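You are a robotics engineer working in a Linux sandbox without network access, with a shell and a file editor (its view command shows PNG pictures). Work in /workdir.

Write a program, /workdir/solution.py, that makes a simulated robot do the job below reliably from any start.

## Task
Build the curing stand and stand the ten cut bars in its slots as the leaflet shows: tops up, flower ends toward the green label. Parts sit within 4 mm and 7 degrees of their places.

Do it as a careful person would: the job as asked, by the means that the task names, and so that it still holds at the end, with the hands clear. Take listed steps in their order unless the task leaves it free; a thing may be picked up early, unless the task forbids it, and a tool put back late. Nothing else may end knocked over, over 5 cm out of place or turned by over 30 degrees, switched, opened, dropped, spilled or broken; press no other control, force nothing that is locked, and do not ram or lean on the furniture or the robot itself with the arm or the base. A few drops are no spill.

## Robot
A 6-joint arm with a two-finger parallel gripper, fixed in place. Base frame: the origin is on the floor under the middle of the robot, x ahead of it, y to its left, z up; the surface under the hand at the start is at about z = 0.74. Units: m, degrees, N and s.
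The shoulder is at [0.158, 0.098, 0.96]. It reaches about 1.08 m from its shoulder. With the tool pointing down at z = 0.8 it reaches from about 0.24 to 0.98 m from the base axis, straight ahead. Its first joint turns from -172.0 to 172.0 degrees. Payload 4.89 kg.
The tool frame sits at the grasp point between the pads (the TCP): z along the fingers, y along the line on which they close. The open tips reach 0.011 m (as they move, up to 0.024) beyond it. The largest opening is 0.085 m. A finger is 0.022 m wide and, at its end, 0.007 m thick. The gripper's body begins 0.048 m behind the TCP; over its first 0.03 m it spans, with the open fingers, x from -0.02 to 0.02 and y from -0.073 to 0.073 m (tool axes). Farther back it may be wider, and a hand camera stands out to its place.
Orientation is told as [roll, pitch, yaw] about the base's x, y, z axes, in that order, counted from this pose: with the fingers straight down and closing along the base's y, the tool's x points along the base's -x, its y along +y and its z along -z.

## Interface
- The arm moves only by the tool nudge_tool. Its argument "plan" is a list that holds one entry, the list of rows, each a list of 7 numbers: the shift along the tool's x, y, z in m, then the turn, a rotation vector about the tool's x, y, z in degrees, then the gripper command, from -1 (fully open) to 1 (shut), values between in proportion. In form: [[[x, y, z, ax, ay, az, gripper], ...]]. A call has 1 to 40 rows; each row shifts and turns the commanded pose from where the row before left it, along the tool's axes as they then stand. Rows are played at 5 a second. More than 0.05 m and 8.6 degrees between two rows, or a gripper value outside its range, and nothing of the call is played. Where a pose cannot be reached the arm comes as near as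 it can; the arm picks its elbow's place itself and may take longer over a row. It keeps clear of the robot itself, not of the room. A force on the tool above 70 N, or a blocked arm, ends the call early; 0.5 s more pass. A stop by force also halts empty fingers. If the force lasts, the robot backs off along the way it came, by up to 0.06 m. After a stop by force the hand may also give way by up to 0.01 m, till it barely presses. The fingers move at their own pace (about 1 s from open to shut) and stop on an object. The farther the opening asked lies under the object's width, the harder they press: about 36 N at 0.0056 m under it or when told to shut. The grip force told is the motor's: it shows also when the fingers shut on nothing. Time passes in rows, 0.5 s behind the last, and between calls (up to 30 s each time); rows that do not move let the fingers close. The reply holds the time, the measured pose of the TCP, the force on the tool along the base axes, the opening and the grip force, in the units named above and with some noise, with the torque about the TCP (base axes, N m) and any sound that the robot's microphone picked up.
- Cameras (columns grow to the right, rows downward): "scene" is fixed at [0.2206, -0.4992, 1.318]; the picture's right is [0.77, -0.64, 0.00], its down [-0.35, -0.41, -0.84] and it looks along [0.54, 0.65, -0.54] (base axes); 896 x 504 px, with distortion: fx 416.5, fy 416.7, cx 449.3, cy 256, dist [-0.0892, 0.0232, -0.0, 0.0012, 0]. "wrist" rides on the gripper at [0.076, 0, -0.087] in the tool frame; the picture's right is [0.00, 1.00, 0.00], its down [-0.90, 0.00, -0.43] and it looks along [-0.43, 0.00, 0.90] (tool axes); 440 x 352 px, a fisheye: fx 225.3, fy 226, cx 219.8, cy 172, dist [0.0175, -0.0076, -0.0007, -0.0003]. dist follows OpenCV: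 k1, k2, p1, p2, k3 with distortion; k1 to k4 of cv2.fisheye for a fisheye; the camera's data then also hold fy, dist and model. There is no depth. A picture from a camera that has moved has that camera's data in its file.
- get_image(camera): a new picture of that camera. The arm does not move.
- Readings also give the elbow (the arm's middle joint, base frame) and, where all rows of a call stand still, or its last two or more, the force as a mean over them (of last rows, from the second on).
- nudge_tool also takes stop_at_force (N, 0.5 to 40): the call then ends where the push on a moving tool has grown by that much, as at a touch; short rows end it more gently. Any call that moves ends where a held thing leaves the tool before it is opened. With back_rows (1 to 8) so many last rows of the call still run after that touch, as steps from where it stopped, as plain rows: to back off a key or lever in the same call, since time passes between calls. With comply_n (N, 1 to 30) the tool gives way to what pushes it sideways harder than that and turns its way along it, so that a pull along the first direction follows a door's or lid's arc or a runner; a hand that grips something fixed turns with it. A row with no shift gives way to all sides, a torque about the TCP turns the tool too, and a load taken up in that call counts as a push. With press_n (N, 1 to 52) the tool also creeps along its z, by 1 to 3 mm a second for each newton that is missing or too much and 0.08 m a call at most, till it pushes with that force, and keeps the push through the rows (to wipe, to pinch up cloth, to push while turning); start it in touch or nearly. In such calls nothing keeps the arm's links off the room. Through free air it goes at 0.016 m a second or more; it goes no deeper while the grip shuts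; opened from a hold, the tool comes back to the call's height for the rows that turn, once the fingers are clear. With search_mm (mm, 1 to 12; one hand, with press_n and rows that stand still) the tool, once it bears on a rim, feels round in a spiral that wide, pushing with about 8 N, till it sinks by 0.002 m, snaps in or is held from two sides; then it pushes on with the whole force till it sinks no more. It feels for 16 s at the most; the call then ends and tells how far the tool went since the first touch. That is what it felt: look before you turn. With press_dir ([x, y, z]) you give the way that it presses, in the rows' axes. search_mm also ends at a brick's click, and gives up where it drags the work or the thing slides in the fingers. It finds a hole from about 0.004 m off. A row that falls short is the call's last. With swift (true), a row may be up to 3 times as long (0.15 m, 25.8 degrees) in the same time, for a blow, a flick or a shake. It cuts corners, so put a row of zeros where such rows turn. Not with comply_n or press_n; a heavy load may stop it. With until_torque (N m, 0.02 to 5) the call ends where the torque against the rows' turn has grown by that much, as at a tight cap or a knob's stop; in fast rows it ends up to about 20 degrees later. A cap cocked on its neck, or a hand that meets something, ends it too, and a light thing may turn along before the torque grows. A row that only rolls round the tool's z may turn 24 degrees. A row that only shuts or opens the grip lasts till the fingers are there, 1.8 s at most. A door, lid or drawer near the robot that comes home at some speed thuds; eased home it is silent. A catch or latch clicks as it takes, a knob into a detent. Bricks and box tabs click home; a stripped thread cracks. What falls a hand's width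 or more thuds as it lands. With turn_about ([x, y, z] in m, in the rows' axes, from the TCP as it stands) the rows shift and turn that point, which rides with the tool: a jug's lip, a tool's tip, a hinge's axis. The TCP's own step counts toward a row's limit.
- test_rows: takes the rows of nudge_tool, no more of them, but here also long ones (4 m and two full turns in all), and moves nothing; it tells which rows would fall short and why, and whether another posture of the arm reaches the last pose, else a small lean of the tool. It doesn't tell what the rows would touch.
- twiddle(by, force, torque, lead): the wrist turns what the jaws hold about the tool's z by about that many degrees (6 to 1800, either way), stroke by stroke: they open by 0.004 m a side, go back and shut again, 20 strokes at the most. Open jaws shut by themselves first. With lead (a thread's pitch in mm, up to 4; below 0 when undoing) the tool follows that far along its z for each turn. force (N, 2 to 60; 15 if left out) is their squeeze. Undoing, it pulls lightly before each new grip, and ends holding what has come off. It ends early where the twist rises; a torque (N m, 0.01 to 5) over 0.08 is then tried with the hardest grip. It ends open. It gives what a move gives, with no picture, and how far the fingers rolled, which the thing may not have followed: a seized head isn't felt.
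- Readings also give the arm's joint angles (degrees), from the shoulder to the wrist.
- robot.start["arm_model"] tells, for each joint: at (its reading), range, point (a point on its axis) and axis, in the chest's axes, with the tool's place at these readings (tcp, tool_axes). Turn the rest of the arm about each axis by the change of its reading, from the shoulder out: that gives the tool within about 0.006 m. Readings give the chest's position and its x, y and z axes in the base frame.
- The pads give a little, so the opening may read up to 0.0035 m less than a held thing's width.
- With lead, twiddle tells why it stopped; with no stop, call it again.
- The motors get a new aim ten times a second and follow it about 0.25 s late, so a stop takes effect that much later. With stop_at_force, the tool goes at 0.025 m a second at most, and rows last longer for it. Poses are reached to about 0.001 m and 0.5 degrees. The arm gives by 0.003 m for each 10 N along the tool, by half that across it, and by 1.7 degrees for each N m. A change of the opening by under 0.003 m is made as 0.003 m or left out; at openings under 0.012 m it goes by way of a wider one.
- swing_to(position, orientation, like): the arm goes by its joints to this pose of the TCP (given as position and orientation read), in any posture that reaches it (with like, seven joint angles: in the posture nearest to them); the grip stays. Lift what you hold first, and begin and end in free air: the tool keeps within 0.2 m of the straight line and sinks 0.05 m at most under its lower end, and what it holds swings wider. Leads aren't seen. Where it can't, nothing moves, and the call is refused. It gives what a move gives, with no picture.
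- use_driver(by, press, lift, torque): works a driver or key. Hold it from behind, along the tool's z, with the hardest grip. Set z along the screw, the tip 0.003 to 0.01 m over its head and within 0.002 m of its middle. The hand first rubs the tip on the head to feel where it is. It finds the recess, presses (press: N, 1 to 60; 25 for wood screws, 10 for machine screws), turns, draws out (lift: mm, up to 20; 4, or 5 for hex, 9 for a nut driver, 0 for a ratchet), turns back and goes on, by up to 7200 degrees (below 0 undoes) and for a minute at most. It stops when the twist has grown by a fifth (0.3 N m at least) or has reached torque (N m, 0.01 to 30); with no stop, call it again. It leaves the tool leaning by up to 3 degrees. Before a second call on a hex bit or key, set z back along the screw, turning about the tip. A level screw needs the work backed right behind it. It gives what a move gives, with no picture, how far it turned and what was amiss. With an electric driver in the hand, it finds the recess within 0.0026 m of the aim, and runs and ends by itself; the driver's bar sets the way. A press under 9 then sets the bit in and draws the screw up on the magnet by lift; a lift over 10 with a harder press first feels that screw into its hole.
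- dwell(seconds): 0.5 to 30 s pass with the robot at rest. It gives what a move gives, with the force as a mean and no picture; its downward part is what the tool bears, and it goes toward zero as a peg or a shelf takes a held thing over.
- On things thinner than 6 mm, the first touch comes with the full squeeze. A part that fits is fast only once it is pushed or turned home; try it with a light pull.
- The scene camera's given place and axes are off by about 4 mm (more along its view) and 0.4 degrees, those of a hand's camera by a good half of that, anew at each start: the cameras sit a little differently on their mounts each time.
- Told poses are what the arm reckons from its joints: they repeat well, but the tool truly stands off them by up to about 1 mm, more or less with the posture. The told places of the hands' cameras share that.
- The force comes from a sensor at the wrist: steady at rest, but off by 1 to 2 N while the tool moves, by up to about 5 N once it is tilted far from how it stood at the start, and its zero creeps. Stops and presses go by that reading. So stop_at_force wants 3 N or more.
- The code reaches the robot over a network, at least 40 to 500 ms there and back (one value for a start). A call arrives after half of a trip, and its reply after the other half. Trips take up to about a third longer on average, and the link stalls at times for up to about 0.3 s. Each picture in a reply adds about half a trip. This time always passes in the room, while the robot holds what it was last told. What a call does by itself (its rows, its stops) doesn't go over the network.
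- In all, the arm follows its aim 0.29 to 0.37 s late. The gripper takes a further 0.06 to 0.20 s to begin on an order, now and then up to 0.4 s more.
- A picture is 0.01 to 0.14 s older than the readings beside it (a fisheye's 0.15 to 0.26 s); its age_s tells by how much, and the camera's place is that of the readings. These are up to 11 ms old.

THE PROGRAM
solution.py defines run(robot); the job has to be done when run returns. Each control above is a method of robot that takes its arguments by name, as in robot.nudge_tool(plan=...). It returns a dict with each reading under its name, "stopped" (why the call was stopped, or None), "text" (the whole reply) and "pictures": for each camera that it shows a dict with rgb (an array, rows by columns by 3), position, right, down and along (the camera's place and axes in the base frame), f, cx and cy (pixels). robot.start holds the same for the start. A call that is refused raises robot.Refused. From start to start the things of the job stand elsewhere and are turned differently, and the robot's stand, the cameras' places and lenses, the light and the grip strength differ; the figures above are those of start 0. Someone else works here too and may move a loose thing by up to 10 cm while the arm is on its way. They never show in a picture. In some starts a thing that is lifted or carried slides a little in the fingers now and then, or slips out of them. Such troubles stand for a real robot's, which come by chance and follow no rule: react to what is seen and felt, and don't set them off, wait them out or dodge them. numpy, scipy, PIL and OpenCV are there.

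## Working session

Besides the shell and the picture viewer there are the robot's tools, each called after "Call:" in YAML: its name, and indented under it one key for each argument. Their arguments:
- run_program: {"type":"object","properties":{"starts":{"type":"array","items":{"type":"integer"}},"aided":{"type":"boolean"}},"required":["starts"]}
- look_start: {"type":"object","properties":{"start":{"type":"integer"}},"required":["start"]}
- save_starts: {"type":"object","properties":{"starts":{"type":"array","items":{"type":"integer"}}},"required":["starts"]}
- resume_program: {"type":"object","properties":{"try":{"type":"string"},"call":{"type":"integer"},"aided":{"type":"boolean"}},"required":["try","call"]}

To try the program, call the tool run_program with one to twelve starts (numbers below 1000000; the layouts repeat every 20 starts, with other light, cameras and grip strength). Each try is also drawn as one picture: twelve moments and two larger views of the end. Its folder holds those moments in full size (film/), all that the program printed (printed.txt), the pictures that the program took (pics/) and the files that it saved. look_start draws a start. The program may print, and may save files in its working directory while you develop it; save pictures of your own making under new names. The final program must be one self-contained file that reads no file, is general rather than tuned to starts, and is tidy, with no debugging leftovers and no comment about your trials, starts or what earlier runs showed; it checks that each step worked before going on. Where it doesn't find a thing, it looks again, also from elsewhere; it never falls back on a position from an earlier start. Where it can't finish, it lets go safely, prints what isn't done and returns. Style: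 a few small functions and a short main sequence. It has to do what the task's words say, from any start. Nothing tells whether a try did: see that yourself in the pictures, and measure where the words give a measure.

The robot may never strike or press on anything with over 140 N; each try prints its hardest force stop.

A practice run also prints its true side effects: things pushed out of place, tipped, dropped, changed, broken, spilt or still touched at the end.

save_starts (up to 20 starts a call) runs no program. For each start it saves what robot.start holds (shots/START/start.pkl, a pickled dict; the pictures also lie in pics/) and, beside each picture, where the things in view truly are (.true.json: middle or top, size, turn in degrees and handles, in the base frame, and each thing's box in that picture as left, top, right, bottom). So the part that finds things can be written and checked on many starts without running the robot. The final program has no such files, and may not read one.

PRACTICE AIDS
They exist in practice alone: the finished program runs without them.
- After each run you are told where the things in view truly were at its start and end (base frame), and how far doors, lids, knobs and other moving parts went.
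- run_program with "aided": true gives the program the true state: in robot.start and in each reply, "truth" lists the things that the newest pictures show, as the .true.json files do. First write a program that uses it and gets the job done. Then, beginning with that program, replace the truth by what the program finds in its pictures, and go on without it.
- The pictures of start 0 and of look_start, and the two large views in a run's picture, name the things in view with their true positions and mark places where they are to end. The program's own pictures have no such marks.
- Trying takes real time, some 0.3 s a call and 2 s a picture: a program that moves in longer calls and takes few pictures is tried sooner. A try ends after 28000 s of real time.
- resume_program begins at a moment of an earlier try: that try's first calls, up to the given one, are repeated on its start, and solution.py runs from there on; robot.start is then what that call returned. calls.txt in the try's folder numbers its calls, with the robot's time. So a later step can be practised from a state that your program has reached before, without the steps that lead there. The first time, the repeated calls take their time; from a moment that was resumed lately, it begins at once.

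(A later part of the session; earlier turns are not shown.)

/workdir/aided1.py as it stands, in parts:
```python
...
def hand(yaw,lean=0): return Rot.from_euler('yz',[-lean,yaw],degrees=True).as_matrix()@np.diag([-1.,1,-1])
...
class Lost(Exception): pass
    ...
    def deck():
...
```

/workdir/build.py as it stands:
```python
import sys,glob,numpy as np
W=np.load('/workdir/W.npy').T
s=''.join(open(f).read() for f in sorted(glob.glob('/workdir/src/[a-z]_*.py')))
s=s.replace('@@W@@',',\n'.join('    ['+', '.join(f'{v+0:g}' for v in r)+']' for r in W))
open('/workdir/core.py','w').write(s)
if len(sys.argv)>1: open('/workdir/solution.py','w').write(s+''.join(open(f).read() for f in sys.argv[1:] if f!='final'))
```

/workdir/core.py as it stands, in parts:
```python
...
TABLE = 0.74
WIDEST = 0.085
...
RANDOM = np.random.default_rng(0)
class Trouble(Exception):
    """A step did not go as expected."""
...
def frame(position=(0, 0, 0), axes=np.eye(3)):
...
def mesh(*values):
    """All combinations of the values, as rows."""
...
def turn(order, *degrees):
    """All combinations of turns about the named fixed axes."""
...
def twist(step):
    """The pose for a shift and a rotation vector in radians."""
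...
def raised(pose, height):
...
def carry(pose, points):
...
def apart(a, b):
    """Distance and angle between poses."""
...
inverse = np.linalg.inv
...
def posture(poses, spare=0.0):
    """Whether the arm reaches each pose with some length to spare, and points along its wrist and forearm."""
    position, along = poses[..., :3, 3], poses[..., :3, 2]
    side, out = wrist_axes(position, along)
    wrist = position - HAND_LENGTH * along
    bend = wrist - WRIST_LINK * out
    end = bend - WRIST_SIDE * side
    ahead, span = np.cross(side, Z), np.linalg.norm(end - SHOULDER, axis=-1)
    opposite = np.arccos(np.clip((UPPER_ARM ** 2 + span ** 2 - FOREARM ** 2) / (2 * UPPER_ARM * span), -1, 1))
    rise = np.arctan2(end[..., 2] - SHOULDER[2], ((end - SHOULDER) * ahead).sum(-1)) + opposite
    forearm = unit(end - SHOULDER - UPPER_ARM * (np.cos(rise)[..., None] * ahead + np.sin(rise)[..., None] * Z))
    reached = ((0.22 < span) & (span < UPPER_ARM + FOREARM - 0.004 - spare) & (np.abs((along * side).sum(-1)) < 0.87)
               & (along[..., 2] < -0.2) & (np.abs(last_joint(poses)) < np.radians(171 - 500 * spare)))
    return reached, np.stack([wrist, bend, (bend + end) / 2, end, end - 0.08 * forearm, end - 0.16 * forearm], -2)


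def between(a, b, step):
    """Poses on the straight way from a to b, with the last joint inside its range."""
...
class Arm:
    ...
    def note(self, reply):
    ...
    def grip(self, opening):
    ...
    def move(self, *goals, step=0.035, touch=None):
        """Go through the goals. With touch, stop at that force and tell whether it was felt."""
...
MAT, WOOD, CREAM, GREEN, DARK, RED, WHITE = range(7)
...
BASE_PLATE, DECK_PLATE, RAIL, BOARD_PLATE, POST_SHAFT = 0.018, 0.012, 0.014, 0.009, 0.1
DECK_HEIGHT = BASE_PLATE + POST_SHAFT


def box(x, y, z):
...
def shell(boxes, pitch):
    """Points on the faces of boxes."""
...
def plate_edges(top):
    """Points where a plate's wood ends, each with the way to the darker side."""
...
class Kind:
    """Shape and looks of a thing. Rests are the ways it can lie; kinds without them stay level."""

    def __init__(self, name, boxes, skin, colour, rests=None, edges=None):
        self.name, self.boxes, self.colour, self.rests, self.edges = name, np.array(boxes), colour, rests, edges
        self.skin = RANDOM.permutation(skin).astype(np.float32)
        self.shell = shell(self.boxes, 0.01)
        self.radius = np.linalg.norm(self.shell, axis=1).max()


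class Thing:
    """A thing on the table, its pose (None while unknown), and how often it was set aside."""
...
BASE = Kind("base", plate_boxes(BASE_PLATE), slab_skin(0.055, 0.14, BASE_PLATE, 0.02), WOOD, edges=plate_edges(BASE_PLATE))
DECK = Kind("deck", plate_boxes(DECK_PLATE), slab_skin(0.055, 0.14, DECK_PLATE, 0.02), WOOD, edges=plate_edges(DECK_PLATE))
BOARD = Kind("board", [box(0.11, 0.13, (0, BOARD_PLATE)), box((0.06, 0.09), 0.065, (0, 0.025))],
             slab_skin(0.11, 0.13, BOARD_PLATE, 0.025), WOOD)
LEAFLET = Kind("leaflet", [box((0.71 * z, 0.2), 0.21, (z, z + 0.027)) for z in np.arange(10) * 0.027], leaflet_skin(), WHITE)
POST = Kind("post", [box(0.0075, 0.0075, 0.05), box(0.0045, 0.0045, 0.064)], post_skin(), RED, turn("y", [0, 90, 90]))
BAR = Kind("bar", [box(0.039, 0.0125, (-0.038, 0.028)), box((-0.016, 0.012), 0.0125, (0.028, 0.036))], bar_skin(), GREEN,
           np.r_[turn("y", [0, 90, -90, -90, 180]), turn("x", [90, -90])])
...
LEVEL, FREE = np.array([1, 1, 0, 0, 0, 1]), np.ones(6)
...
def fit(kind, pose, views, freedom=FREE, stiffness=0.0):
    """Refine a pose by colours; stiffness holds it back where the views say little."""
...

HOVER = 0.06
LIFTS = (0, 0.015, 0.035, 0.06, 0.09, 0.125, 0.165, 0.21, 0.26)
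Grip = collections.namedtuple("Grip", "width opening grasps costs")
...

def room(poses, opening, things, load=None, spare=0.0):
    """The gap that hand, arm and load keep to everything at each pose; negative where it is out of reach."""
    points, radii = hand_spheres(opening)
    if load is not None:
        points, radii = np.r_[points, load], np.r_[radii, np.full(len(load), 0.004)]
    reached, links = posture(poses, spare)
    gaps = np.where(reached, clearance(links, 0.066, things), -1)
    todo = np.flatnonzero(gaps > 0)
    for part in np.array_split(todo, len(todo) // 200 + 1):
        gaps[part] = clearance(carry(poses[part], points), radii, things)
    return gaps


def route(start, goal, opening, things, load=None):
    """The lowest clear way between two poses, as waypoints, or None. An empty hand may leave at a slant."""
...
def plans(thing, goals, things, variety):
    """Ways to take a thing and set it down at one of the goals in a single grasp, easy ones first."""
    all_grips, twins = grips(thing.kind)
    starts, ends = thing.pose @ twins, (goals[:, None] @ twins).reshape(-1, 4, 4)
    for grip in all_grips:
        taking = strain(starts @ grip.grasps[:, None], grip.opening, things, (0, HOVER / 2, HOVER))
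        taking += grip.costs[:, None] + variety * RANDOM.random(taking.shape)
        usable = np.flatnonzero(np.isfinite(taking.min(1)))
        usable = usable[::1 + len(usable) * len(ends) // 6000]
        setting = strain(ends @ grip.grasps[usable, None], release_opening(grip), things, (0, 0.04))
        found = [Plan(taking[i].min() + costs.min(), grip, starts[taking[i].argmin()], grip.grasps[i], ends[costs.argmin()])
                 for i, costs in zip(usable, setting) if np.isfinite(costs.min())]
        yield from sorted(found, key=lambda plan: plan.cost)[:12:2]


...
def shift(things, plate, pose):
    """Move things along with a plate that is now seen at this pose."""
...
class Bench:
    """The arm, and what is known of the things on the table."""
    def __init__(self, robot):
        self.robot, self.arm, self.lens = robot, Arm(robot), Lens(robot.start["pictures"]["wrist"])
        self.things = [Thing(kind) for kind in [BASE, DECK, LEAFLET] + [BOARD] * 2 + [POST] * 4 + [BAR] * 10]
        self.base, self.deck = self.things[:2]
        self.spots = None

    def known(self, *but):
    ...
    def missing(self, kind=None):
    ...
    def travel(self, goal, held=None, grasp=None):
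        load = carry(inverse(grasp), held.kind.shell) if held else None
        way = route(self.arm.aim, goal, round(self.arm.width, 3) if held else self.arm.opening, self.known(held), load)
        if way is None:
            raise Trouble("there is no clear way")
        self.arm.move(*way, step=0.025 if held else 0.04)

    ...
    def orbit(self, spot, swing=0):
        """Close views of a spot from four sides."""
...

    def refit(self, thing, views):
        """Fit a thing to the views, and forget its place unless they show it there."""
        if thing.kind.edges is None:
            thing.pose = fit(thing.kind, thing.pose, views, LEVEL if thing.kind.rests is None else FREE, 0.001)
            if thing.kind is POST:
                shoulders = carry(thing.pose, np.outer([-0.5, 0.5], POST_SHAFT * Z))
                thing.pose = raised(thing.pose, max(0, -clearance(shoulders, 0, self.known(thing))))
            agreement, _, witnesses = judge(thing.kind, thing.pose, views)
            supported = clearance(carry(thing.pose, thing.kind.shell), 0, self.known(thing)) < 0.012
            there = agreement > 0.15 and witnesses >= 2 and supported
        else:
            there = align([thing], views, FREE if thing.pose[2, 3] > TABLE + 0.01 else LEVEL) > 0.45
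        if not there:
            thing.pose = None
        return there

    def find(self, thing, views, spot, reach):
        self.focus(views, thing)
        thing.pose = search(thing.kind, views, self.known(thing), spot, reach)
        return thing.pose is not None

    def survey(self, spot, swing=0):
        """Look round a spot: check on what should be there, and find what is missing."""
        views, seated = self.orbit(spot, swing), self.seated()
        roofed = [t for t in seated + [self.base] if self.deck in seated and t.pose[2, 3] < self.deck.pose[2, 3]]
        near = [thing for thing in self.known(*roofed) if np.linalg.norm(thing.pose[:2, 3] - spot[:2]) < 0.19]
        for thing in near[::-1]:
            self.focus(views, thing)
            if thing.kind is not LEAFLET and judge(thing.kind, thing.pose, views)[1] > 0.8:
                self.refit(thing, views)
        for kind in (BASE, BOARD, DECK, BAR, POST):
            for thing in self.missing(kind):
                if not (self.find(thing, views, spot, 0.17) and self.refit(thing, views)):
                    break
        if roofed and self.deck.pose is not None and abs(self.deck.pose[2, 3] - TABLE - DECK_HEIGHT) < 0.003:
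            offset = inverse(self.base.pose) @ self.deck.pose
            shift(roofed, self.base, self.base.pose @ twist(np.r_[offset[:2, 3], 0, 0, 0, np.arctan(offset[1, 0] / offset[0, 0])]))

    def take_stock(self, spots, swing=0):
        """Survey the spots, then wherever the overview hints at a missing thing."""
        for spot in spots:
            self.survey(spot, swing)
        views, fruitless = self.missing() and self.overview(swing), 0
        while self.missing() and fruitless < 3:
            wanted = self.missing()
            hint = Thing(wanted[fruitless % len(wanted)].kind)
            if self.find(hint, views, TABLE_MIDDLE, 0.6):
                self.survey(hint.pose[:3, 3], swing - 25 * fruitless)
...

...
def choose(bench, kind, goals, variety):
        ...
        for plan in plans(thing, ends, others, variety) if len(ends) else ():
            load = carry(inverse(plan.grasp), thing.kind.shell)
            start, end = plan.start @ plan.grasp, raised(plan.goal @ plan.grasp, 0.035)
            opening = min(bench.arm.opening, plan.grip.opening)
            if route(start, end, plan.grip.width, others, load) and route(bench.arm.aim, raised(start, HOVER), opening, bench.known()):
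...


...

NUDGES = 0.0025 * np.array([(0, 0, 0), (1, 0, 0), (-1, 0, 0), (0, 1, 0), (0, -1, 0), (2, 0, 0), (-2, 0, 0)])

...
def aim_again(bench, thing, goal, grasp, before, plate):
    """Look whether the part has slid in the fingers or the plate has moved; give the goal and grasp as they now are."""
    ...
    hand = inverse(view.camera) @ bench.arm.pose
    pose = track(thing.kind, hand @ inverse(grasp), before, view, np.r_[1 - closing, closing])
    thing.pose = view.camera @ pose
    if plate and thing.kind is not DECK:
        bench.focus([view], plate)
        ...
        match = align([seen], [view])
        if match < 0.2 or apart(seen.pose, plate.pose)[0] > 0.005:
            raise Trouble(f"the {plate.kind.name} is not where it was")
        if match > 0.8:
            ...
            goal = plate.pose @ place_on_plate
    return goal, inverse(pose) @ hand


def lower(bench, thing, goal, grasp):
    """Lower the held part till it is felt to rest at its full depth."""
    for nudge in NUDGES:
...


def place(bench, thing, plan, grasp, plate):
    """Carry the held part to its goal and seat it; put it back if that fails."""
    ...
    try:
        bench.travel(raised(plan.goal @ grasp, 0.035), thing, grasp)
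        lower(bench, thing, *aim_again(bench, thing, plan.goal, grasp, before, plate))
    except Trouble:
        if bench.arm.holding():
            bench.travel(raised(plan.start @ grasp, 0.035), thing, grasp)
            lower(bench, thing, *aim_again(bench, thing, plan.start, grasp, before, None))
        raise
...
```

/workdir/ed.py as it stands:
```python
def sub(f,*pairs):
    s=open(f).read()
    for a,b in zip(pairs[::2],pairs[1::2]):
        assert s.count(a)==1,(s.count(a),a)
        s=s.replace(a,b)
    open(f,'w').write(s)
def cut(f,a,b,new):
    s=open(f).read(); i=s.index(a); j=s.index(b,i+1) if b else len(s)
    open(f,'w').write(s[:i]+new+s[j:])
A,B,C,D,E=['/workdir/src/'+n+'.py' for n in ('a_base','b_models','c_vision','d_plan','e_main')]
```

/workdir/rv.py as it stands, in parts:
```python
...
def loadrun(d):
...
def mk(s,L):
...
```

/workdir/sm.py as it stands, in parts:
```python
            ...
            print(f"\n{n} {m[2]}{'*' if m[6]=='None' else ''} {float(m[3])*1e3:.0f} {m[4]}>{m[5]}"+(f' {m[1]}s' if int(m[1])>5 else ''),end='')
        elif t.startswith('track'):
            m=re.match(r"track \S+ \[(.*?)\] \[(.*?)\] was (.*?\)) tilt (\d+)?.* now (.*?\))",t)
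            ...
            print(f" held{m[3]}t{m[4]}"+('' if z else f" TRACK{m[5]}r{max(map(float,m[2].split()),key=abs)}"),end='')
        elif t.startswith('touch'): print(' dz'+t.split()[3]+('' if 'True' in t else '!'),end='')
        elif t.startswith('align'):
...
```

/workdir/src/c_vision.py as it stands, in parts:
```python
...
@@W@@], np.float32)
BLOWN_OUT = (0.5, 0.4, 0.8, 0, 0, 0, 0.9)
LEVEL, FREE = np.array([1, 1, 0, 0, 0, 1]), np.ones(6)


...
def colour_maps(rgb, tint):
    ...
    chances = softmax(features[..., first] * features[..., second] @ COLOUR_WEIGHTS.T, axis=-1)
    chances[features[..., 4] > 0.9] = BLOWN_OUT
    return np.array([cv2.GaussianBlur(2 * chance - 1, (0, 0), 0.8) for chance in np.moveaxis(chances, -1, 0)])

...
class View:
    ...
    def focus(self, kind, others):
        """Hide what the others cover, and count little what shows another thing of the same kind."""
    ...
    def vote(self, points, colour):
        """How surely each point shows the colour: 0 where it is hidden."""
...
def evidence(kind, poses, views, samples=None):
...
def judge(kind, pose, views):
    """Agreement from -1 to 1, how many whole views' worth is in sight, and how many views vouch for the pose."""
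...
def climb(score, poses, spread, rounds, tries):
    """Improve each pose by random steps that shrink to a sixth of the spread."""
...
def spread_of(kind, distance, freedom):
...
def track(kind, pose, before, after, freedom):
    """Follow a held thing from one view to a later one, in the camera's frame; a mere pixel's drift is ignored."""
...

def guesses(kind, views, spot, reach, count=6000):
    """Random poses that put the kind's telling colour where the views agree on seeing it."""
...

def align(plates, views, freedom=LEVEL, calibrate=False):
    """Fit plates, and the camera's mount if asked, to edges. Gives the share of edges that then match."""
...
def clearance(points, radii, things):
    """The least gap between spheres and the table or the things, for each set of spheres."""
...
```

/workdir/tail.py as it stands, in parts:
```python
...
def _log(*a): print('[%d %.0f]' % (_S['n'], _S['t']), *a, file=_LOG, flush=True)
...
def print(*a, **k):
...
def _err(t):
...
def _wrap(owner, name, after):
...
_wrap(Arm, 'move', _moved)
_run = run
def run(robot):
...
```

```bash
cd /workdir && ./py - <<'EOF'
from ed import *
sub(C,'''    chances[features[..., 4] > 0.9] = BLOWN_OUT
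''','''    chances = np.maximum(chances, BLOWN_OUT * (features[..., 4:] > GLARE_LIMIT))
''','''BLOWN_OUT = (0.5, 0.4, 0.8, 0, 0, 0, 0.9)
''','''# The least chance of each colour where the glare is over its limit.
BLOWN_OUT, GLARE_LIMIT = np.float32([[0.5, 0.45, 0.7, 0.5, 0, 0, 0.9], [0.9, 0.9, 0.9, 0.3, 1, 1, 0.9]])
''')
EOF
python3 build.py; cat > /tmp/a.py <<'EOF'
from rv import *
for r,ns in (('015_start2',(128,191,281)),('015_start64',(213,358)),('015_start11',(174,312)),('015_start0',(300,))):
  S,L=loadrun(r); ks=sorted(S)
  for n in ns:
    i=ks.index(n); V=[mk(S[k],L)[0] for k in ks[i-3:i+1]]; T=mk(S[n],L)[1]; up=T[1].pose[2,3]>.8; print(r,n,end=': ')
    for t in T[5:]:
        if np.linalg.norm((t.pose-T[0].pose)[:2,3])<.15 and (t.pose[2,3]>.88)==up:
            for v in V: v.focus(t.kind,[u for u in T if u is not t])
            p=fit(t.kind,t.pose,V,FREE,.001); q=t.pose@twist(np.array([0,0,-.007,0,.18,0])) if t.kind is BAR else raised(t.pose,-.014)
            print('%s %.2f>%.2f(%.0f,%.0f) [%.2f]'%(t.kind.name[0],judge(t.kind,t.pose,V)[0],judge(t.kind,p,V)[0],apart(p,t.pose)[0]*1e3,apart(p,t.pose)[1],evidence(t.kind,q[None],V)[0].sum()/evidence(t.kind,t.pose[None],V)[1].sum()),end=' ')
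    if up:
        for v in V: v.focus(DECK,[u for u in T if u is not T[1]])
        for fr in (LEVEL,FREE):
            d=Thing(DECK,T[1].pose); print('deck %.2f'%align([d],V,fr),np.round(apart(d.pose,T[1].pose),4),end=' ')
    print()
EOF
./py /tmp/a.py
```

```text
015_start2 128: b 0.46>0.48(1,1) [0.36] b 0.49>0.52(2,3) [0.41] b 0.51>0.54(2,1) [0.39] b 0.53>0.56(0,3) [0.48] b 0.51>0.55(2,2) [0.44] 
015_start2 191: p 0.66>0.68(1,1) [0.58] p 0.64>0.73(3,2) [0.60] p 0.67>0.69(2,2) [0.61] p 0.71>0.72(0,0) [0.60] b 0.44>0.44(1,1) [0.33] b 0.47>0.47(1,1) [0.36] b 0.55>0.56(1,1) [0.43] b 0.55>0.55(3,1) [0.46] b 0.55>0.55(1,2) [0.44] 
015_start2 281: b 0.28>0.30(2,4) [0.21] b 0.36>0.37(1,2) [0.29] b 0.45>0.48(2,2) [0.40] b 0.36>0.36(1,2) [0.32] b 0.45>0.49(1,2) [0.42] deck 0.50 [0.0002 0.019 ] deck 0.50 [0.005  4.9092] 
015_start64 213: p 0.79>0.81(2,0) [0.64] p 0.83>0.83(2,1) [0.70] p 0.82>0.84(2,2) [0.68] p 0.83>0.82(2,1) [0.71] b 0.73>0.73(0,1) [0.59] b 0.73>0.74(0,1) [0.58] b 0.65>0.67(1,2) [0.51] b 0.71>0.71(0,0) [0.57] b 0.72>0.72(1,2) [0.59] 
015_start64 358: b 0.75>0.76(2,1) [0.59] b 0.71>0.74(2,2) [0.55] b 0.72>0.75(2,2) [0.58] b 0.75>0.74(1,0) [0.58] b 0.73>0.77(2,1) [0.61] deck 0.68 [0.0001 0.0519] deck 0.68 [1.000e-04 2.418e-01] 
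015_start11 174: p 0.75>0.76(1,1) [0.62] p 0.79>0.80(2,1) [0.65] p 0.81>0.82(3,2) [0.66] p 0.77>0.77(2,1) [0.62] b 0.71>0.71(0,1) [0.54] b 0.77>0.77(0,0) [0.61] b 0.69>0.69(0,1) [0.55] b 0.78>0.79(1,2) [0.65] b 0.81>0.81(1,1) [0.69] 
015_start11 312: b 0.76>0.77(1,1) [0.61] b 0.76>0.77(1,3) [0.61] b 0.78>0.77(1,1) [0.65] b 0.81>0.81(1,2) [0.69] b 0.80>0.82(2,1) [0.68] deck 0.74 [0.     0.1672] deck 0.73 [0.0005 0.2042] 
015_start0 300: b 0.73>0.75(2,1) [0.60] b 0.73>0.74(3,1) [0.57] b 0.77>0.79(1,3) [0.62] b 0.75>0.77(2,1) [0.59] b 0.76>0.78(3,3) [0.58] deck 0.71 [0.0006 0.0732] deck 0.70 [0.0005 0.2375] 
```

```bash
cd /workdir && ./py - <<'EOF'
from ed import *
cut(C,'def guesses(','def align(','''def guesses(kind, views, spot, reach, freedom, count=6000):
    """Random poses that put the kind's telling colour where the views agree on seeing it."""
    points = RANDOM.uniform((-reach, -reach, 0), (reach, reach, 0.23), (120000, 3)) + (*spot[:2], TABLE)
    votes = np.array([view.vote(points, kind.colour) for view in views])
    weights = np.maximum(np.minimum(votes, 2 * votes).sum(0) - 0.9, 0).astype(float) ** 2
    weights *= (points[:, 0] > 0.33) & ((np.hypot(points[:, 0], points[:, 1]) < 1.03) | (kind is LEAFLET))
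    if not weights.any():
        return np.zeros((0, 4, 4))
    seeds = RANDOM.choice(points, count, p=weights / weights.sum())
    if freedom is LEVEL:
        poses = turn("z", RANDOM.uniform(-50, 50, count))
    else:
        tilts = RANDOM.normal(size=(count, 6)) * (0, 0, 0, 1, 1, 0) * RANDOM.choice([0, 0, 0.5], (count, 1))
        poses = turn("z", RANDOM.uniform(-180, 180, count)) @ twist(tilts) @ RANDOM.choice(kind.rests, count)
    marks = RANDOM.choice(kind.skin[kind.skin[:, 6] == kind.colour, :3], (count, 1))
    poses[:, :3, 3] = seeds - carry(poses, marks)[:, 0]
    if freedom is LEVEL:
        poses[:, 2, 3] = TABLE + (kind is DECK) * RANDOM.choice([0, 0, DECK_HEIGHT], count)
    return poses


def search(kind, views, others, spot, reach, freedom):
    """The pose near a spot that the views support best and that no other thing takes up."""
    core = kind.boxes[0].mean(0) + mesh(*[(-0.25, 0, 0.25)] * 3) * np.ptp(kind.boxes[0], axis=0)
    poses = guesses(kind, views, spot, reach, freedom)
    for keep, samples, step in ((60, 120, 0.12), (8, 400, 0.06), (1, None, 0.03)):
        poses = poses[clearance(carry(poses, core), 0, others) > 0]
        poses = poses[clearance(carry(poses, kind.shell[::1 + len(poses) // 400]), 0, others) < 0.008 + 0.1 * step]
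        if not len(poses):
            return None

        def score(poses):
            net, _, whole = evidence(kind, poses, views, samples)
            return (net / whole).sum(0)

        poses = climb(score, poses[np.argsort(-score(poses))[:keep]], spread_of(kind, step * kind.radius, freedom), 8, 16)
    return poses[0]


''')
sub(C,'LEVEL, FREE = np.array([1, 1, 0, 0, 0, 1]), np.ones(6)\n','')
sub(B,'DECK_HEIGHT = BASE_PLATE + POST_SHAFT\n','DECK_HEIGHT = BASE_PLATE + POST_SHAFT\nLEVEL, FREE = np.array([1, 1, 0, 0, 0, 1]), np.ones(6)\n',
'''        self.radius = np''','''        self.freedom = FREE if colour in (RED, GREEN) else LEVEL
        self.radius = np''',
'"""Shape and looks of a thing. Rests are the ways it can lie; kinds without them stay level."""','"""Shape and looks of a thing; rests are the ways it may lie after a fall."""',
'WOOD, edges=plate_edges(DECK_PLATE))','WOOD,\n            turn("y", [0, 0, 25, 55]), plate_edges(DECK_PLATE))')
sub(A,'& (along[..., 2] < -0.2)','& (position[..., 0] > 0.3) & (along[..., 2] < -0.2)')
cut(E,'    def refit(','    def take_stock(','''    def refit(self, thing, views):
        """Fit a thing to the views, and forget its place unless they show it there."""
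        others = self.known(thing)
        if thing.kind.edges is not None:
            tilted, match = Thing(thing.kind, thing.pose), align([thing], views)
            if thing.pose[2, 3] > TABLE + 0.001 and (better := align([tilted], views, FREE)) > match + 0.1:
                thing.pose, match = tilted.pose, better
            there = match > 0.4
        else:
            pose = fit(thing.kind, thing.pose, views, thing.kind.freedom, 0.001)
            if thing.kind is POST:
                pose = raised(pose, max(0, -clearance(carry(pose, np.outer([-0.5, 0.5], POST_SHAFT * Z)), 0, others)))
            agreement, _, witnesses = judge(thing.kind, pose, views)
            if thing in self.seated() and agreement < judge(thing.kind, thing.pose, views)[0] + 0.07:
                pose, witnesses = thing.pose, 2
            thing.pose = pose
            there = agreement > 0.15 and witnesses >= 2 and clearance(carry(pose, thing.kind.shell), 0, others) < 0.012
        if not there:
            thing.pose = None
        return there

    def find(self, thing, views, spot, reach, freedom):
        self.focus(views, thing)
        thing.pose = search(thing.kind, views, self.known(thing), spot, reach, freedom)
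        return thing.pose is not None

    def find_missing(self, views, spot, *searches):
        for kind, freedom in searches:
            for thing in self.missing(kind):
                if not (self.find(thing, views, spot, 0.17, freedom) and self.refit(thing, views)):
                    break

    def survey(self, spot, swing=0):
        """Look round a spot: check on what should be there, and find what is missing."""
        views = self.orbit(spot, swing)
        self.find_missing(views, spot, (DECK, LEVEL), (DECK, FREE))
        if self.deck.pose is not None:
            seated = self.seated()
            self.roofed = [t for t in seated + [self.base] if self.deck in seated and t.pose[2, 3] < TABLE + 0.1]
        for thing in self.known(*self.roofed)[::-1]:
            if np.linalg.norm(thing.pose[:2, 3] - spot[:2]) < 0.19 and thing.kind is not LEAFLET:
                self.focus(views, thing)
                if judge(thing.kind, thing.pose, views)[1] > 0.8:
                    self.refit(thing, views)
        self.find_missing(views, spot, (BASE, LEVEL), (BOARD, LEVEL), (DECK, LEVEL), (BAR, FREE), (POST, FREE))
        if self.roofed and self.deck.pose is not None and abs(self.deck.pose[2, 3] - TABLE - DECK_HEIGHT) < 0.003:
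            offset = inverse(self.base.pose) @ self.deck.pose
            level = twist(np.r_[offset[:2, 3], 0, 0, 0, np.arctan(offset[1, 0] / offset[0, 0])])
            shift(self.roofed, self.base, self.base.pose @ level)

''')
sub(E,'self.spots = None','self.spots, self.roofed = None, []','TABLE_MIDDLE, 0.6)','TABLE_MIDDLE, 0.6, hint.kind.freedom)','*area)','*area, LEVEL)',
'load = carry(inverse(grasp), held.kind.shell) if held else None','load = cargo(held.kind, grasp, self.arm.aim) if held else None',
'''            load = carry(inverse(plan.grasp), thing.kind.shell)
            start, end = plan.start @ plan.grasp, raised(plan.goal @ plan.grasp, 0.035)
            opening = min(''','''            start, end = plan.start @ plan.grasp, raised(plan.goal @ plan.grasp, POISE)
            load, opening = cargo(thing.kind, plan.grasp, start), min(''',
'raised(plan.goal @ grasp, 0.035)','raised(plan.goal @ grasp, POISE)','raised(plan.start @ grasp, 0.035)','raised(plan.start @ grasp, POISE)',
'''    pose = track(thing.kind, hand @ inverse(grasp), before, view, np.r_[1 - closing, closing])
    thing.pose = view.camera @ pose
''','''    thing.pose = view.camera @ track(thing.kind, hand @ inverse(grasp), before, view, np.r_[1 - closing, closing])
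    if thing.kind is POST:
        bench.focus([view], thing)
        thing.pose = bench.arm.pose @ inverse(grasp)
        slid, turned = (fit(POST, thing.pose, [view], np.array([0, 0, 1, 0, free, 0]), 0.002) for free in (0, 1))
        thing.pose = turned if apart(turned, thing.pose)[1] > 2.5 else slid
''','return goal, inverse(pose) @ hand','return goal, inverse(thing.pose) @ bench.arm.pose',
'''        if match < 0.2 or apart(seen.pose, plate.pose)[0] > 0.005:
''','''        if match < 0.25:
''')
cut(E,'def lower(','def place(','''def lower(arm, thing, goal, grasp, nudges):
    """Lower the held part, with each nudge in turn, till it is felt to rest at its full depth."""
    for nudge in nudges:
        seat = goal @ frame(nudge) @ grasp
        arm.move(raised(seat, 0.021), step=0.01)
        arm.move(raised(seat, -0.008), step=0.0025, touch=5)
        if arm.pose[2, 3] < seat[2, 3] + (0.004 if thing.kind is DECK else 0.006):
            thing.pose = goal
            return
    raise Trouble(f"the {thing.kind.name} does not go down")


''')
sub(E,'lower(bench, thing, *aim_again(bench, thing, plan.goal, grasp, before, plate))','lower(bench.arm, thing, *aim_again(bench, thing, plan.goal, grasp, before, plate), NUDGES[:9 if plate else 1])',
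'lower(bench, thing, *aim_again(bench, thing, plan.start, grasp, before, None))','''tries = 9 if thing.kind is POST and plan.start[2, 2] > 0.99 else 1
            lower(bench.arm, thing, *aim_again(bench, thing, plan.start, grasp, before, None), NUDGES[:tries])''',
'(2, 0, 0), (-2, 0, 0)])','(2, 0, 0), (-2, 0, 0), (3, 0, 0), (-3, 0, 0)])')
sub(D,'HOVER = 0.06\n','HOVER, POISE = 0.06, 0.04\n','(0, 0.04))','(0, POISE))','''def room(''','''def cargo(kind, grasp, hand):
    """A held part's points in the tool's frame, also as they would be after sliding down a little."""
    points = carry(inverse(grasp), kind.shell)
    return np.r_[points, points - (0.006 if kind is DECK else 0.018) * hand[2, :3]]


def room(''')
sub('tail.py','_run = run','''def _aimed(r, dt, b, t, goal, grasp, *a):
    was = b.arm.pose @ inverse(grasp); d = inverse(was) @ t.pose
    _log('  aim', _err(Thing(t.kind, was)).split(' e')[-1].split('/')[0], '' if np.allclose(d, np.eye(4), atol=1e-5) else '> %s r%.1f' % (_err(t).split(' e')[-1].split(' t')[0], Rotation.from_matrix(d[:3, :3]).as_rotvec(degrees=True) @ np.abs(grasp[:3, 1])))
_wrap(None, 'aim_again', _aimed)
_run = run''')
s=open('sm.py').read(); i=s.index("        elif t.startswith('track')"); j=s.index("        elif t.startswith('touch')")
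open('sm.py','w').write(s[:i]+"        elif t.startswith('aim'): print(' '+t[4:].replace(' tilt ','t'),end='')\n"+s[j:].replace("'DROP')","'DROP','SLIDE','FOUND')"))
EOF
cat > chaos.py <<'EOF'

_P = dict(drop=dict(bar=.25, post=.3, deck=.25), slide=dict(bar=.15, post=.4, deck=.3))
_travel = Bench.travel
def _chaos(self, goal, held=None, grasp=None):
    R = _S.setdefault('rng', np.random.default_rng(int(abs(sum(self.robot.start['position'])) * 1e5)))
    arm = self.arm
    if held and not getattr(held, 'hit', 0):
        held.hit = 1; u = R.random(); k = held.kind.name
        if u < _P['drop'][k]:
            way = route(arm.aim, goal, round(arm.width, 3), self.known(held), cargo(held.kind, grasp, arm.aim)); P = [arm.aim]
            if way:
                for g in way: P += [*between(P[-1], g, .025)]
                P = np.array(P[:R.integers(2, len(P)) + 1][:39]); st = inverse(P[:-1]) @ P[1:]
                rows = np.c_[st[:, :3, 3], Rotation.from_matrix(st[:, :3, :3]).as_rotvec(degrees=True), np.ones(len(st))]
                rows[-2:, 6] = max(-1, 1 - 2 * (arm.width + .005) / WIDEST)
                arm.note(self.robot.nudge_tool(plan=[rows.tolist()])); arm.aim = P[-1]; arm.opening = round(min(WIDEST, arm.width), 3)
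                _log('DROP at', np.round(P[-1, :3, 3], 3)); raise Trouble('test drop')
        elif u < _P['drop'][k] + _P['slide'][k]:
            d = R.uniform(.003, .02) * (.3 if k == 'deck' else 1); r = R.uniform(-5, 5) * (R.random() < .6)
            if posture(raised(arm.aim, d) @ turn('y', r))[0]:
                arm.grip(min(WIDEST, arm.width + .008)); arm.move(raised(arm.aim, d) @ turn('y', r)); arm.grip(0); _log('SLIDE %.0f %.0f' % (d * 1e3, r))
    _travel(self, goal, held, grasp)
Bench.travel = _chaos
EOF
./py - <<'EOF'
from ed import *
sub('tail.py','_run = run','''_fm = Bench.find_missing
def _find_missing(self, *a):
    m = self.missing(); _fm(self, *a)
    for t in m:
        if t.pose is not None and _S['n'] > 40: _log('FOUND', _err(t).split('/')[0])
Bench.find_missing = _find_missing
_run = run''')
EOF
python3 build.py tail.py chaos.py; ./py plantest.py 0
```

```text
0: b40 +65/1>-25/-6 ^15; b40 +70/-23>-20/5 ^165; b40 +65/-30>-25/2 ^165; b40 +65/-33>-25/-1 ^125; b40 +65/-36>-25/-3 ^90; p32 +0/-2>+0/35 ^35; p32 +0/-7>+0/-37 ^125; p32 +0/6>+0/48 ^90; p32 +0/-3>+0/-51 ^35; d78 +0/-23>+0/-1 ^125; b40 +70/-32>-20/-1 ^90; b*40 +50/6>-40/-6 ^35; b40 +0/-10>+0/-8 ^90; b*40 +55/9>-35/-4 ^35; b40 +0/-6>+0/-5 ^90; b*40 +55/13>-35/-2 ^35; b40 +0/-2>+0/2 ^35; b*40 +45/18>-45/21 ^35; b40 +0/35>+0/6 ^15; 22s
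```

Call:
run_program:
  starts: [1,3,5,6]
  aided: true

```text
start 1: the program ran to its end; ended at 1136 s after 557 calls; force stops 0; side effects: none; picture: runs/016_start1/film.png
truly, at the start (base frame, m): curing stand base middle [0.684, -0.043, 0.756], turned -91.0 degrees; upper deck middle [0.536, -0.037, 0.753], turned -91.0 degrees; cut soap bar middle [0.591, 0.375, 0.788], turned -97.0 degrees; cut soap bar middle [0.585, 0.326, 0.788], turned -97.0 degrees; cut soap bar middle [0.579, 0.276, 0.788], turned -97.0 degrees; cut soap bar middle [0.573, 0.226, 0.788], turned -97.0 degrees; cut soap bar middle [0.567, 0.177, 0.788], turned -97.0 degrees; stand post middle [0.692, 0.303, 0.815], turned -97.0 degrees; stand post middle [0.682, 0.223, 0.815], turned -97.0 degrees; cut soap bar middle [0.604, -0.242, 0.788], turned -96.0 degrees; cut soap bar middle [0.598, -0.291, 0.788], turned -96.0 degrees; cut soap bar middle [0.593, -0.341, 0.788], turned -96.0 degrees; cut soap bar middle [0.587, -0.391, 0.788], turned -96.0 degrees; cut soap bar middle [0.581, -0.44, 0.788], turned -96.0 degrees; stand post middle [0.705, -0.313, 0.815], turned -96.0 degrees; stand post middle [0.696, -0.393, 0.815], turned -96.0 degrees
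truly, at the end (base frame, m): curing stand base middle [0.684, -0.044, 0.756], turned -91.0 degrees; upper deck middle [0.536, -0.036, 0.753], turned -91.0 degrees; cut soap bar middle [0.577, 0.367, 0.787], turned -60.0 degrees; cut soap bar middle [0.591, 0.275, 0.787], turned 105.0 degrees; cut soap bar middle [0.481, 0.38, 0.778], turned -30.0 degrees; cut soap bar middle [0.532, 0.19, 0.787], turned -90.0 degrees; cut soap bar middle [0.6, 0.12, 0.778], turned -90.0 degrees; stand post middle [0.692, 0.303, 0.815], turned -97.0 degrees; stand post middle [0.682, 0.223, 0.815], turned -97.0 degrees; cut soap bar middle [0.686, 0.046, 0.796], turned -91.0 degrees; cut soap bar middle [0.602, -0.178, 0.77], turned -107.0 degrees; cut soap bar middle [0.685, 0.0, 0.796], turned -91.0 degrees; cut soap bar middle [0.684, -0.045, 0.796], turned -91.0 degrees; cut soap bar middle [0.685, -0.089, 0.796], turned -91.0 degrees; stand post middle [0.705, -0.314, 0.815], turned -96.0 degrees; stand post middle [0.696, -0.393, 0.815], turned -96.0 degrees
Looking again: test drop
Looking again: test drop
Looking again: stopped in row 5: the held thing left the tool; the commanded pose is now the measured one
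Looking again: stopped in row 5: the held thing left the tool; the commanded pose is now the measured one
Looking again: stopped in row 19: the arm was blocked (hand on something outside); the commanded pose is now the measured one
Looking again: stopped in row 18: the arm was blocked; the commanded pose is now the measured one
Looking again: stopped in row 16: the arm was blocked; the commanded pose is now the measured one
Looking again: stopped in row 19: the arm was blocked; the commanded pose is now the measured one
Looking again: stopped in row 12: the held thing left the tool; the commanded pose is now the measured one
Looking again: no bar can be taken
Looking again: no bar can be taken
Looking again: no bar can be taken
Looking again: no bar can be taken
Looking again: no bar can be taken
Looking again: no bar can be taken
Not done: lower bars (1 missing), posts (4 missing), upper deck (1 missing), upper bars (5 missing)

start 3: the program ran to its end; ended at 1220 s after 411 calls; force stops 0; side effects: none; picture: runs/016_start3/film.png
truly, at the start (base frame, m): curing stand base middle [0.653, 0.023, 0.756], turned -96.0 degrees; upper deck middle [0.485, 0.009, 0.753], turned -89.0 degrees; cut soap bar middle [0.529, 0.421, 0.788], turned -85.0 degrees; cut soap bar middle [0.533, 0.372, 0.788], turned -85.0 degrees; cut soap bar middle [0.537, 0.322, 0.788], turned -85.0 degrees; cut soap bar middle [0.542, 0.272, 0.788], turned -85.0 degrees; cut soap bar middle [0.546, 0.222, 0.788], turned -85.0 degrees; stand post middle [0.642, 0.371, 0.815], turned -85.0 degrees; stand post middle [0.649, 0.291, 0.815], turned -85.0 degrees; cut soap bar middle [0.556, -0.191, 0.788], turned -99.0 degrees; cut soap bar middle [0.548, -0.241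, 0.788], turned -99.0 degrees; cut soap bar middle [0.541, -0.29, 0.788], turned -99.0 degrees; cut soap bar middle [0.533, -0.34, 0.788], turned -99.0 degrees; cut soap bar middle [0.525, -0.389, 0.788], turned -99.0 degrees; stand post middle [0.654, -0.268, 0.815], turned -99.0 degrees; stand post middle [0.641, -0.347, 0.815], turned -99.0 degrees
truly, at the end (base frame, m): curing stand base middle [0.655, 0.024, 0.756], turned -96.0 degrees; upper deck middle [0.655, 0.024, 0.871], turned -96.0 degrees; cut soap bar middle [0.643, 0.206, 0.761], turned 97.0 degrees; cut soap bar middle [0.655, 0.025, 0.908], turned -96.0 degrees; cut soap bar middle [0.651, -0.02, 0.908], turned -96.0 degrees; cut soap bar middle [0.646, -0.065, 0.908], turned -96.0 degrees; cut soap bar middle [0.647, -0.066, 0.796], turned -96.0 degrees; stand post middle [0.627, 0.155, 0.808], turned -51.0 degrees; stand post middle [0.6, -0.099, 0.808], turned -163.0 degrees; cut soap bar middle [0.666, 0.113, 0.796], turned -96.0 degrees; cut soap bar middle [0.66, 0.068, 0.796], turned -96.0 degrees; cut soap bar middle [0.655, 0.024, 0.796], turned -96.0 degrees; cut soap bar middle [0.649, -0.02, 0.796], turned -96.0 degrees; cut soap bar middle [0.66, 0.069, 0.908], turned -96.0 degrees; stand post middle [0.684, -0.108, 0.808], turned -121.0 degrees; stand post middle [0.711, 0.146, 0.808], turned -21.0 degrees
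Looking again: test drop
Looking again: test drop
Looking again: the fingers met something on the way to the post
Looking again: no post can be taken
Looking again: no post can be taken
Looking again: no post can be taken
Looking again: no post can be taken
Looking again: no bar can be taken
Looking again: no bar can be taken
Looking again: no bar can be taken
Looking again: no bar can be taken
Looking again: no bar can be taken
Looking again: no bar can be taken
Not done: upper bars (1 missing)

start 5: the program ran to its end; ended at 732 s after 326 calls; force stops 0; side effects: none; picture: runs/016_start5/film.png
truly, at the start (base frame, m): curing stand base middle [0.633, 0.048, 0.756], turned -94.0 degrees; upper deck middle [0.489, 0.054, 0.753], turned -90.0 degrees; cut soap bar middle [0.509, 0.464, 0.788], turned -78.0 degrees; cut soap bar middle [0.52, 0.415, 0.788], turned -78.0 degrees; cut soap bar middle [0.53, 0.366, 0.788], turned -78.0 degrees; cut soap bar middle [0.54, 0.317, 0.788], turned -78.0 degrees; cut soap bar middle [0.55, 0.268, 0.788], turned -78.0 degrees; stand post middle [0.627, 0.427, 0.815], turned -78.0 degrees; stand post middle [0.644, 0.349, 0.815], turned -78.0 degrees; cut soap bar middle [0.536, -0.15, 0.788], turned -87.0 degrees; cut soap bar middle [0.538, -0.2, 0.788], turned -87.0 degrees; cut soap bar middle [0.541, -0.25, 0.788], turned -87.0 degrees; cut soap bar middle [0.543, -0.3, 0.788], turned -87.0 degrees; cut soap bar middle [0.545, -0.35, 0.788], turned -87.0 degrees; stand post middle [0.647, -0.205, 0.815], turned -87.0 degrees; stand post middle [0.651, -0.285, 0.815], turned -87.0 degrees
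truly, at the end (base frame, m): curing stand base middle [0.634, 0.047, 0.756], turned -94.0 degrees; upper deck middle [0.634, 0.047, 0.871], turned -94.0 degrees; cut soap bar middle [0.64, 0.136, 0.908], turned -94.0 degrees; cut soap bar middle [0.635, 0.092, 0.915], turned -94.0 degrees; cut soap bar middle [0.634, 0.047, 0.908], turned -94.0 degrees; cut soap bar middle [0.631, 0.002, 0.908], turned -93.0 degrees; cut soap bar middle [0.627, -0.043, 0.908], turned -94.0 degrees; stand post middle [0.601, 0.178, 0.808], turned -49.0 degrees; stand post middle [0.583, -0.078, 0.808], turned 90.0 degrees; cut soap bar middle [0.638, 0.092, 0.796], turned -95.0 degrees; cut soap bar middle [0.639, 0.137, 0.796], turned -94.0 degrees; cut soap bar middle [0.634, 0.046, 0.796], turned -94.0 degrees; cut soap bar middle [0.631, 0.002, 0.796], turned -94.0 degrees; cut soap bar middle [0.628, -0.043, 0.796], turned -94.0 degrees; stand post middle [0.667, -0.083, 0.808], turned -101.0 degrees; stand post middle [0.685, 0.172, 0.808], turned -15.0 degrees
Looking again: test drop
Looking again: test drop
Looking again: test drop
The stand is built and holds all ten bars.

start 6: the program ran to its end; ended at 964 s after 398 calls; force stops 0; side effects: none; picture: runs/016_start6/film.png
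truly, at the start (base frame, m): curing stand base middle [0.662, 0.123, 0.756], turned -84.0 degrees; upper deck middle [0.506, 0.119, 0.753], turned -89.0 degrees; cut soap bar middle [0.573, 0.528, 0.788], turned -96.0 degrees; cut soap bar middle [0.568, 0.478, 0.788], turned -96.0 degrees; cut soap bar middle [0.563, 0.428, 0.788], turned -96.0 degrees; cut soap bar middle [0.558, 0.379, 0.788], turned -96.0 degrees; cut soap bar middle [0.553, 0.329, 0.788], turned -96.0 degrees; stand post middle [0.675, 0.457, 0.815], turned -96.0 degrees; stand post middle [0.667, 0.378, 0.815], turned -96.0 degrees; cut soap bar middle [0.579, -0.097, 0.788], turned -105.0 degrees; cut soap bar middle [0.566, -0.146, 0.788], turned -105.0 degrees; cut soap bar middle [0.553, -0.194, 0.788], turned -105.0 degrees; cut soap bar middle [0.541, -0.242, 0.788], turned -105.0 degrees; cut soap bar middle [0.528, -0.291, 0.788], turned -105.0 degrees; stand post middle [0.668, -0.183, 0.815], turned -105.0 degrees; stand post middle [0.648, -0.26, 0.815], turned -105.0 degrees
truly, at the end (base frame, m): curing stand base middle [0.664, 0.122, 0.756], turned -84.0 degrees; upper deck middle [0.664, 0.122, 0.871], turned -84.0 degrees; cut soap bar middle [0.656, 0.212, 0.908], turned -84.0 degrees; cut soap bar middle [0.659, 0.166, 0.908], turned -84.0 degrees; cut soap bar middle [0.664, 0.122, 0.908], turned -84.0 degrees; cut soap bar middle [0.669, 0.077, 0.908], turned -85.0 degrees; cut soap bar middle [0.673, 0.033, 0.908], turned -84.0 degrees; stand post middle [0.609, 0.245, 0.808], turned -163.0 degrees; stand post middle [0.635, -0.009, 0.808], turned -170.0 degrees; cut soap bar middle [0.655, 0.212, 0.796], turned -84.0 degrees; cut soap bar middle [0.66, 0.167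, 0.796], turned -85.0 degrees; cut soap bar middle [0.665, 0.122, 0.796], turned -83.0 degrees; cut soap bar middle [0.67, 0.076, 0.796], turned -84.0 degrees; cut soap bar middle [0.673, 0.032, 0.796], turned -84.0 degrees; stand post middle [0.719, -0.001, 0.808], turned -111.0 degrees; stand post middle [0.692, 0.254, 0.808], turned -16.0 degrees
Looking again: test drop
Looking again: test drop
Looking again: the hand is empty
Looking again: stopped in row 6: the held thing left the tool; the commanded pose is now the measured one
Looking again: test drop
Looking again: test drop
Looking again: stopped in row 5: the held thing left the tool; the commanded pose is now the measured one
The stand is built and holds all ten bars.
```

```bash
cd /workdir; ./py sm.py 016 | grep -v -E '^[0-9]+ (bar|bar\*|deck) [^<]*dz-?[0-4]\.[0-9]$' | grep -v -E 'test drop$' | cut -c1-260
```

```text
== 016_start1
48 bar 40 +45>-45 <DROP at [ 0.636 -0.165  0.886]>
  !57 test drop <FOUND bar(602 -179 770) e(0.0 -0.7 0.2) tilt 94>
160 bar* 40 +50>-40 <DROP at [0.543 0.216 0.856]>
  !169 test drop <FOUND bar(555 215 789) e(0.2 -0.5 0.8) tilt 90>
214 bar* 40 +0>+0
  !223 stopped in row 5: the held thing left the tool; the commanded pose is  <FOUND bar(532 189 788) e(-0.1 -0.9 1.0) tilt 0>
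256 bar* 40 +40>+50 <SLIDE 19 -3> (-19.8 0.9 2.6)t3 > (-2.2 0.9 -0.8) r-4.5 dz0.4
307 bar* 40 +0>+0
  !316 stopped in row 5: the held thing left the tool; the commanded pose is  <FOUND bar(480 358 779) e(0.4 -1.2 1.5) tilt 0>
  !374 stopped in row 19: the arm was blocked (hand on something outside); th <FOUND bar(592 375 789) e(0.3 0.2 0.9) tilt 90>
  !396 stopped in row 18: the arm was blocked; the commanded pose is now the  <FOUND bar(592 376 789) e(0.3 -0.3 0.8) tilt 90>
  !418 stopped in row 16: the arm was blocked; the commanded pose is now the  <FOUND bar(593 376 789) e(-0.3 -0.2 0.7) tilt 90>
  !440 stopped in row 19: the arm was blocked; the commanded pose is now the  <FOUND bar(593 376 789) e(-0.2 -0.3 0.7) tilt 90>
449 bar* 40 +25>-65
  !459 stopped in row 12: the held thing left the tool; the commanded pose is <FOUND bar(579 365 789) e(0.1 0.1 0.8) tilt 90>
  !516 no bar can be taken
  !525 no bar can be taken
  !533 no bar can be taken
  !541 no bar can be taken
  !549 no bar can be taken
  !557 no bar can be taken
  !557 Not done: lower bars (1 missing), posts (4 missing), upper deck (1 mis <cpu 199>
== 016_start3
48 bar 40 +45>-45 <HEARD thud> <DROP at [ 0.546 -0.168  0.975]>
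  !57 test drop <FOUND bar(545 -193 789) e(0.5 0.5 1.0) tilt 90>
131 post 32 +0>+0 b.90(1.1 -0.3) (0.8 -0.7 2.4)t0 > (0.8 -0.7 -1.7) r0.0 dz-1.3
143 post 32 -0>+0 b.96(0.8 -0.0) (0.1 0.3 2.9)t0 > (0.0 0.3 0.1) r-0.0 dz0.1
155 post 32 +0>+0 <SLIDE 8 -0> b.98(1.1 -0.2) (0.4 -0.8 9.1)t0 > (0.4 -0.8 -2.5) r-0.0 dz-2.2
170 post 32 +0>+0 b.91(1.4 -0.1) (0.3 0.7 1.1)t0 > (0.3 0.8 0.3) r0.0 dz0.7
260 bar 40 +49>-40 <HEARD thud> <DROP at [0.65  0.107 1.043]>
  !269 test drop <FOUND bar(645 205 762) e(2.0 -0.6 0.7) tilt 90>
278 post* 32 +60>+30 12s
  !284 the fingers met something on the way to the post
  293 survey [0.62  0.174] 3s missing ['post'] <FOUND post(628 154 790) e(1.3 -0.6 -18.0) tilt 0>
  !325 no post can be taken
  !334 no post can be taken
  !342 no post can be taken
  !350 no post can be taken
  !370 no bar can be taken
  !379 no bar can be taken
  !387 no bar can be taken
  !395 no bar can be taken
  !403 no bar can be taken
  !411 no bar can be taken
  !411 Not done: upper bars (1 missing) <cpu 492>
== 016_start5
48 bar 40 +45>-45 <SLIDE 13 3> b.96(1.0 -1.7) (13.0 -1.8 5.2)t7 > (-0.8 -0.9 -1.5) r-6.5 dz9.5 dz12.7 dz-0.8
67 bar 40 +39>-50 <DROP at [ 0.561 -0.168  0.865]>
  !76 test drop <FOUND bar(545 -210 788) e(-0.6 -1.1 0.4) tilt 90>
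130 post 32 +0>+0 <SLIDE 13 0> b.93(0.7 -0.7) (0.4 -1.0 15.0)t1 > (0.5 -1.1 1.5) r-2.8 dz1.5
145 post 32 -0>+0 <SLIDE 18 0> b.92(0.4 -0.8) (-0.3 -0.6 20.1)t1 > (-0.2 -0.6 -0.4) r-0.0 dz-0.2
160 post 32 +0>+0 <DROP at [0.637 0.3   0.95 ]>
  !169 test drop <FOUND post(650 248 756) e(0.5 -1.9 0.1) tilt 99>
178 post 32 -52>+30 b.00(-0.1 -0.3) (-1.4 -0.7 0.1)t179 > (-1.4 -0.7 2.6) r-0.0 dz16.1 dz15.8 dz2.0
194 post 32 -0>+0 <SLIDE 16 -0> b.92(0.5 -0.9) (0.5 -0.5 17.8)t1 > (0.5 -0.4 -0.1) r-0.0 dz-0.1
275 bar 40 +55>-35 <DROP at [0.518 0.352 0.867]>
  !284 test drop <FOUND bar(521 388 788) e(-0.4 -1.1 0.4) tilt 90>
  !326 The stand is built and holds all ten bars. <cpu 82>
== 016_start6
60 bar 40 +50>-40 <DROP at [ 0.545 -0.139  0.877]>
  !69 test drop <FOUND bar(564 -146 788) e(-0.5 -0.1 0.4) tilt 90>
90 bar 40 +44>-45 <DROP at [ 0.618 -0.021  0.867]>
  !99 test drop <FOUND bar(581 -15 768) e(-0.1 -0.1 0.8) tilt 66>
108 bar 85 +19>-45
  !117 the hand is empty <FOUND bar(581 -19 768) e(0.6 0.0 0.5) tilt 66>
148 bar 40 +50>-40
  !157 stopped in row 6: the held thing left the tool; the commanded pose is  <FOUND bar(528 -291 788) e(-0.2 0.2 0.4) tilt 90>
191 post 32 +0>+0 <SLIDE 19 -0> b.90(0.4 0.3) (-0.0 0.2 22.0)t0 > (0.1 0.2 2.7) r-2.7 dz2.9
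206 post 32 +0>+0 b.92(0.4 -0.1) (0.1 1.3 2.3)t0 > (0.1 1.3 -0.2) r0.0 dz-0.3
218 post 32 +0>+0 <DROP at [0.667 0.377 0.92 ]>
  !227 test drop <FOUND post(667 376 817) e(0.2 -0.9 1.9) tilt 0>
236 post 32 +0>+0 b.88(0.7 0.3) (-0.2 0.2 1.8)t0 > (-0.2 0.2 -1.4) r0.0 dz-1.1
248 post 32 -0>+0 b.98(0.6 0.0) (-0.4 -0.4 2.0)t0 > (-0.4 -0.4 -2.3) r0.0 dz-2.2
302 bar 40 +39>-50 <DROP at [0.653 0.166 0.985]>
  !311 test drop d.55(0.5 0.3) d.54(0.5 0.1) <FOUND bar(641 188 923) e(0.6 0.3 0.5) tilt 0>
320 bar 40 -10>-10
  !329 stopped in row 5: the held thing left the tool; the commanded pose is  <FOUND bar(641 186 923) e(0.6 -0.5 0.7) tilt 0>
374 bar 40 +48>-40 <SLIDE 16 -0> d.84(1.2 0.2) (17.0 2.0 1.4)t2 > (-0.2 0.2 -1.4) r0.4 dz-1.4
  !398 The stand is built and holds all ten bars. <cpu 91>
```

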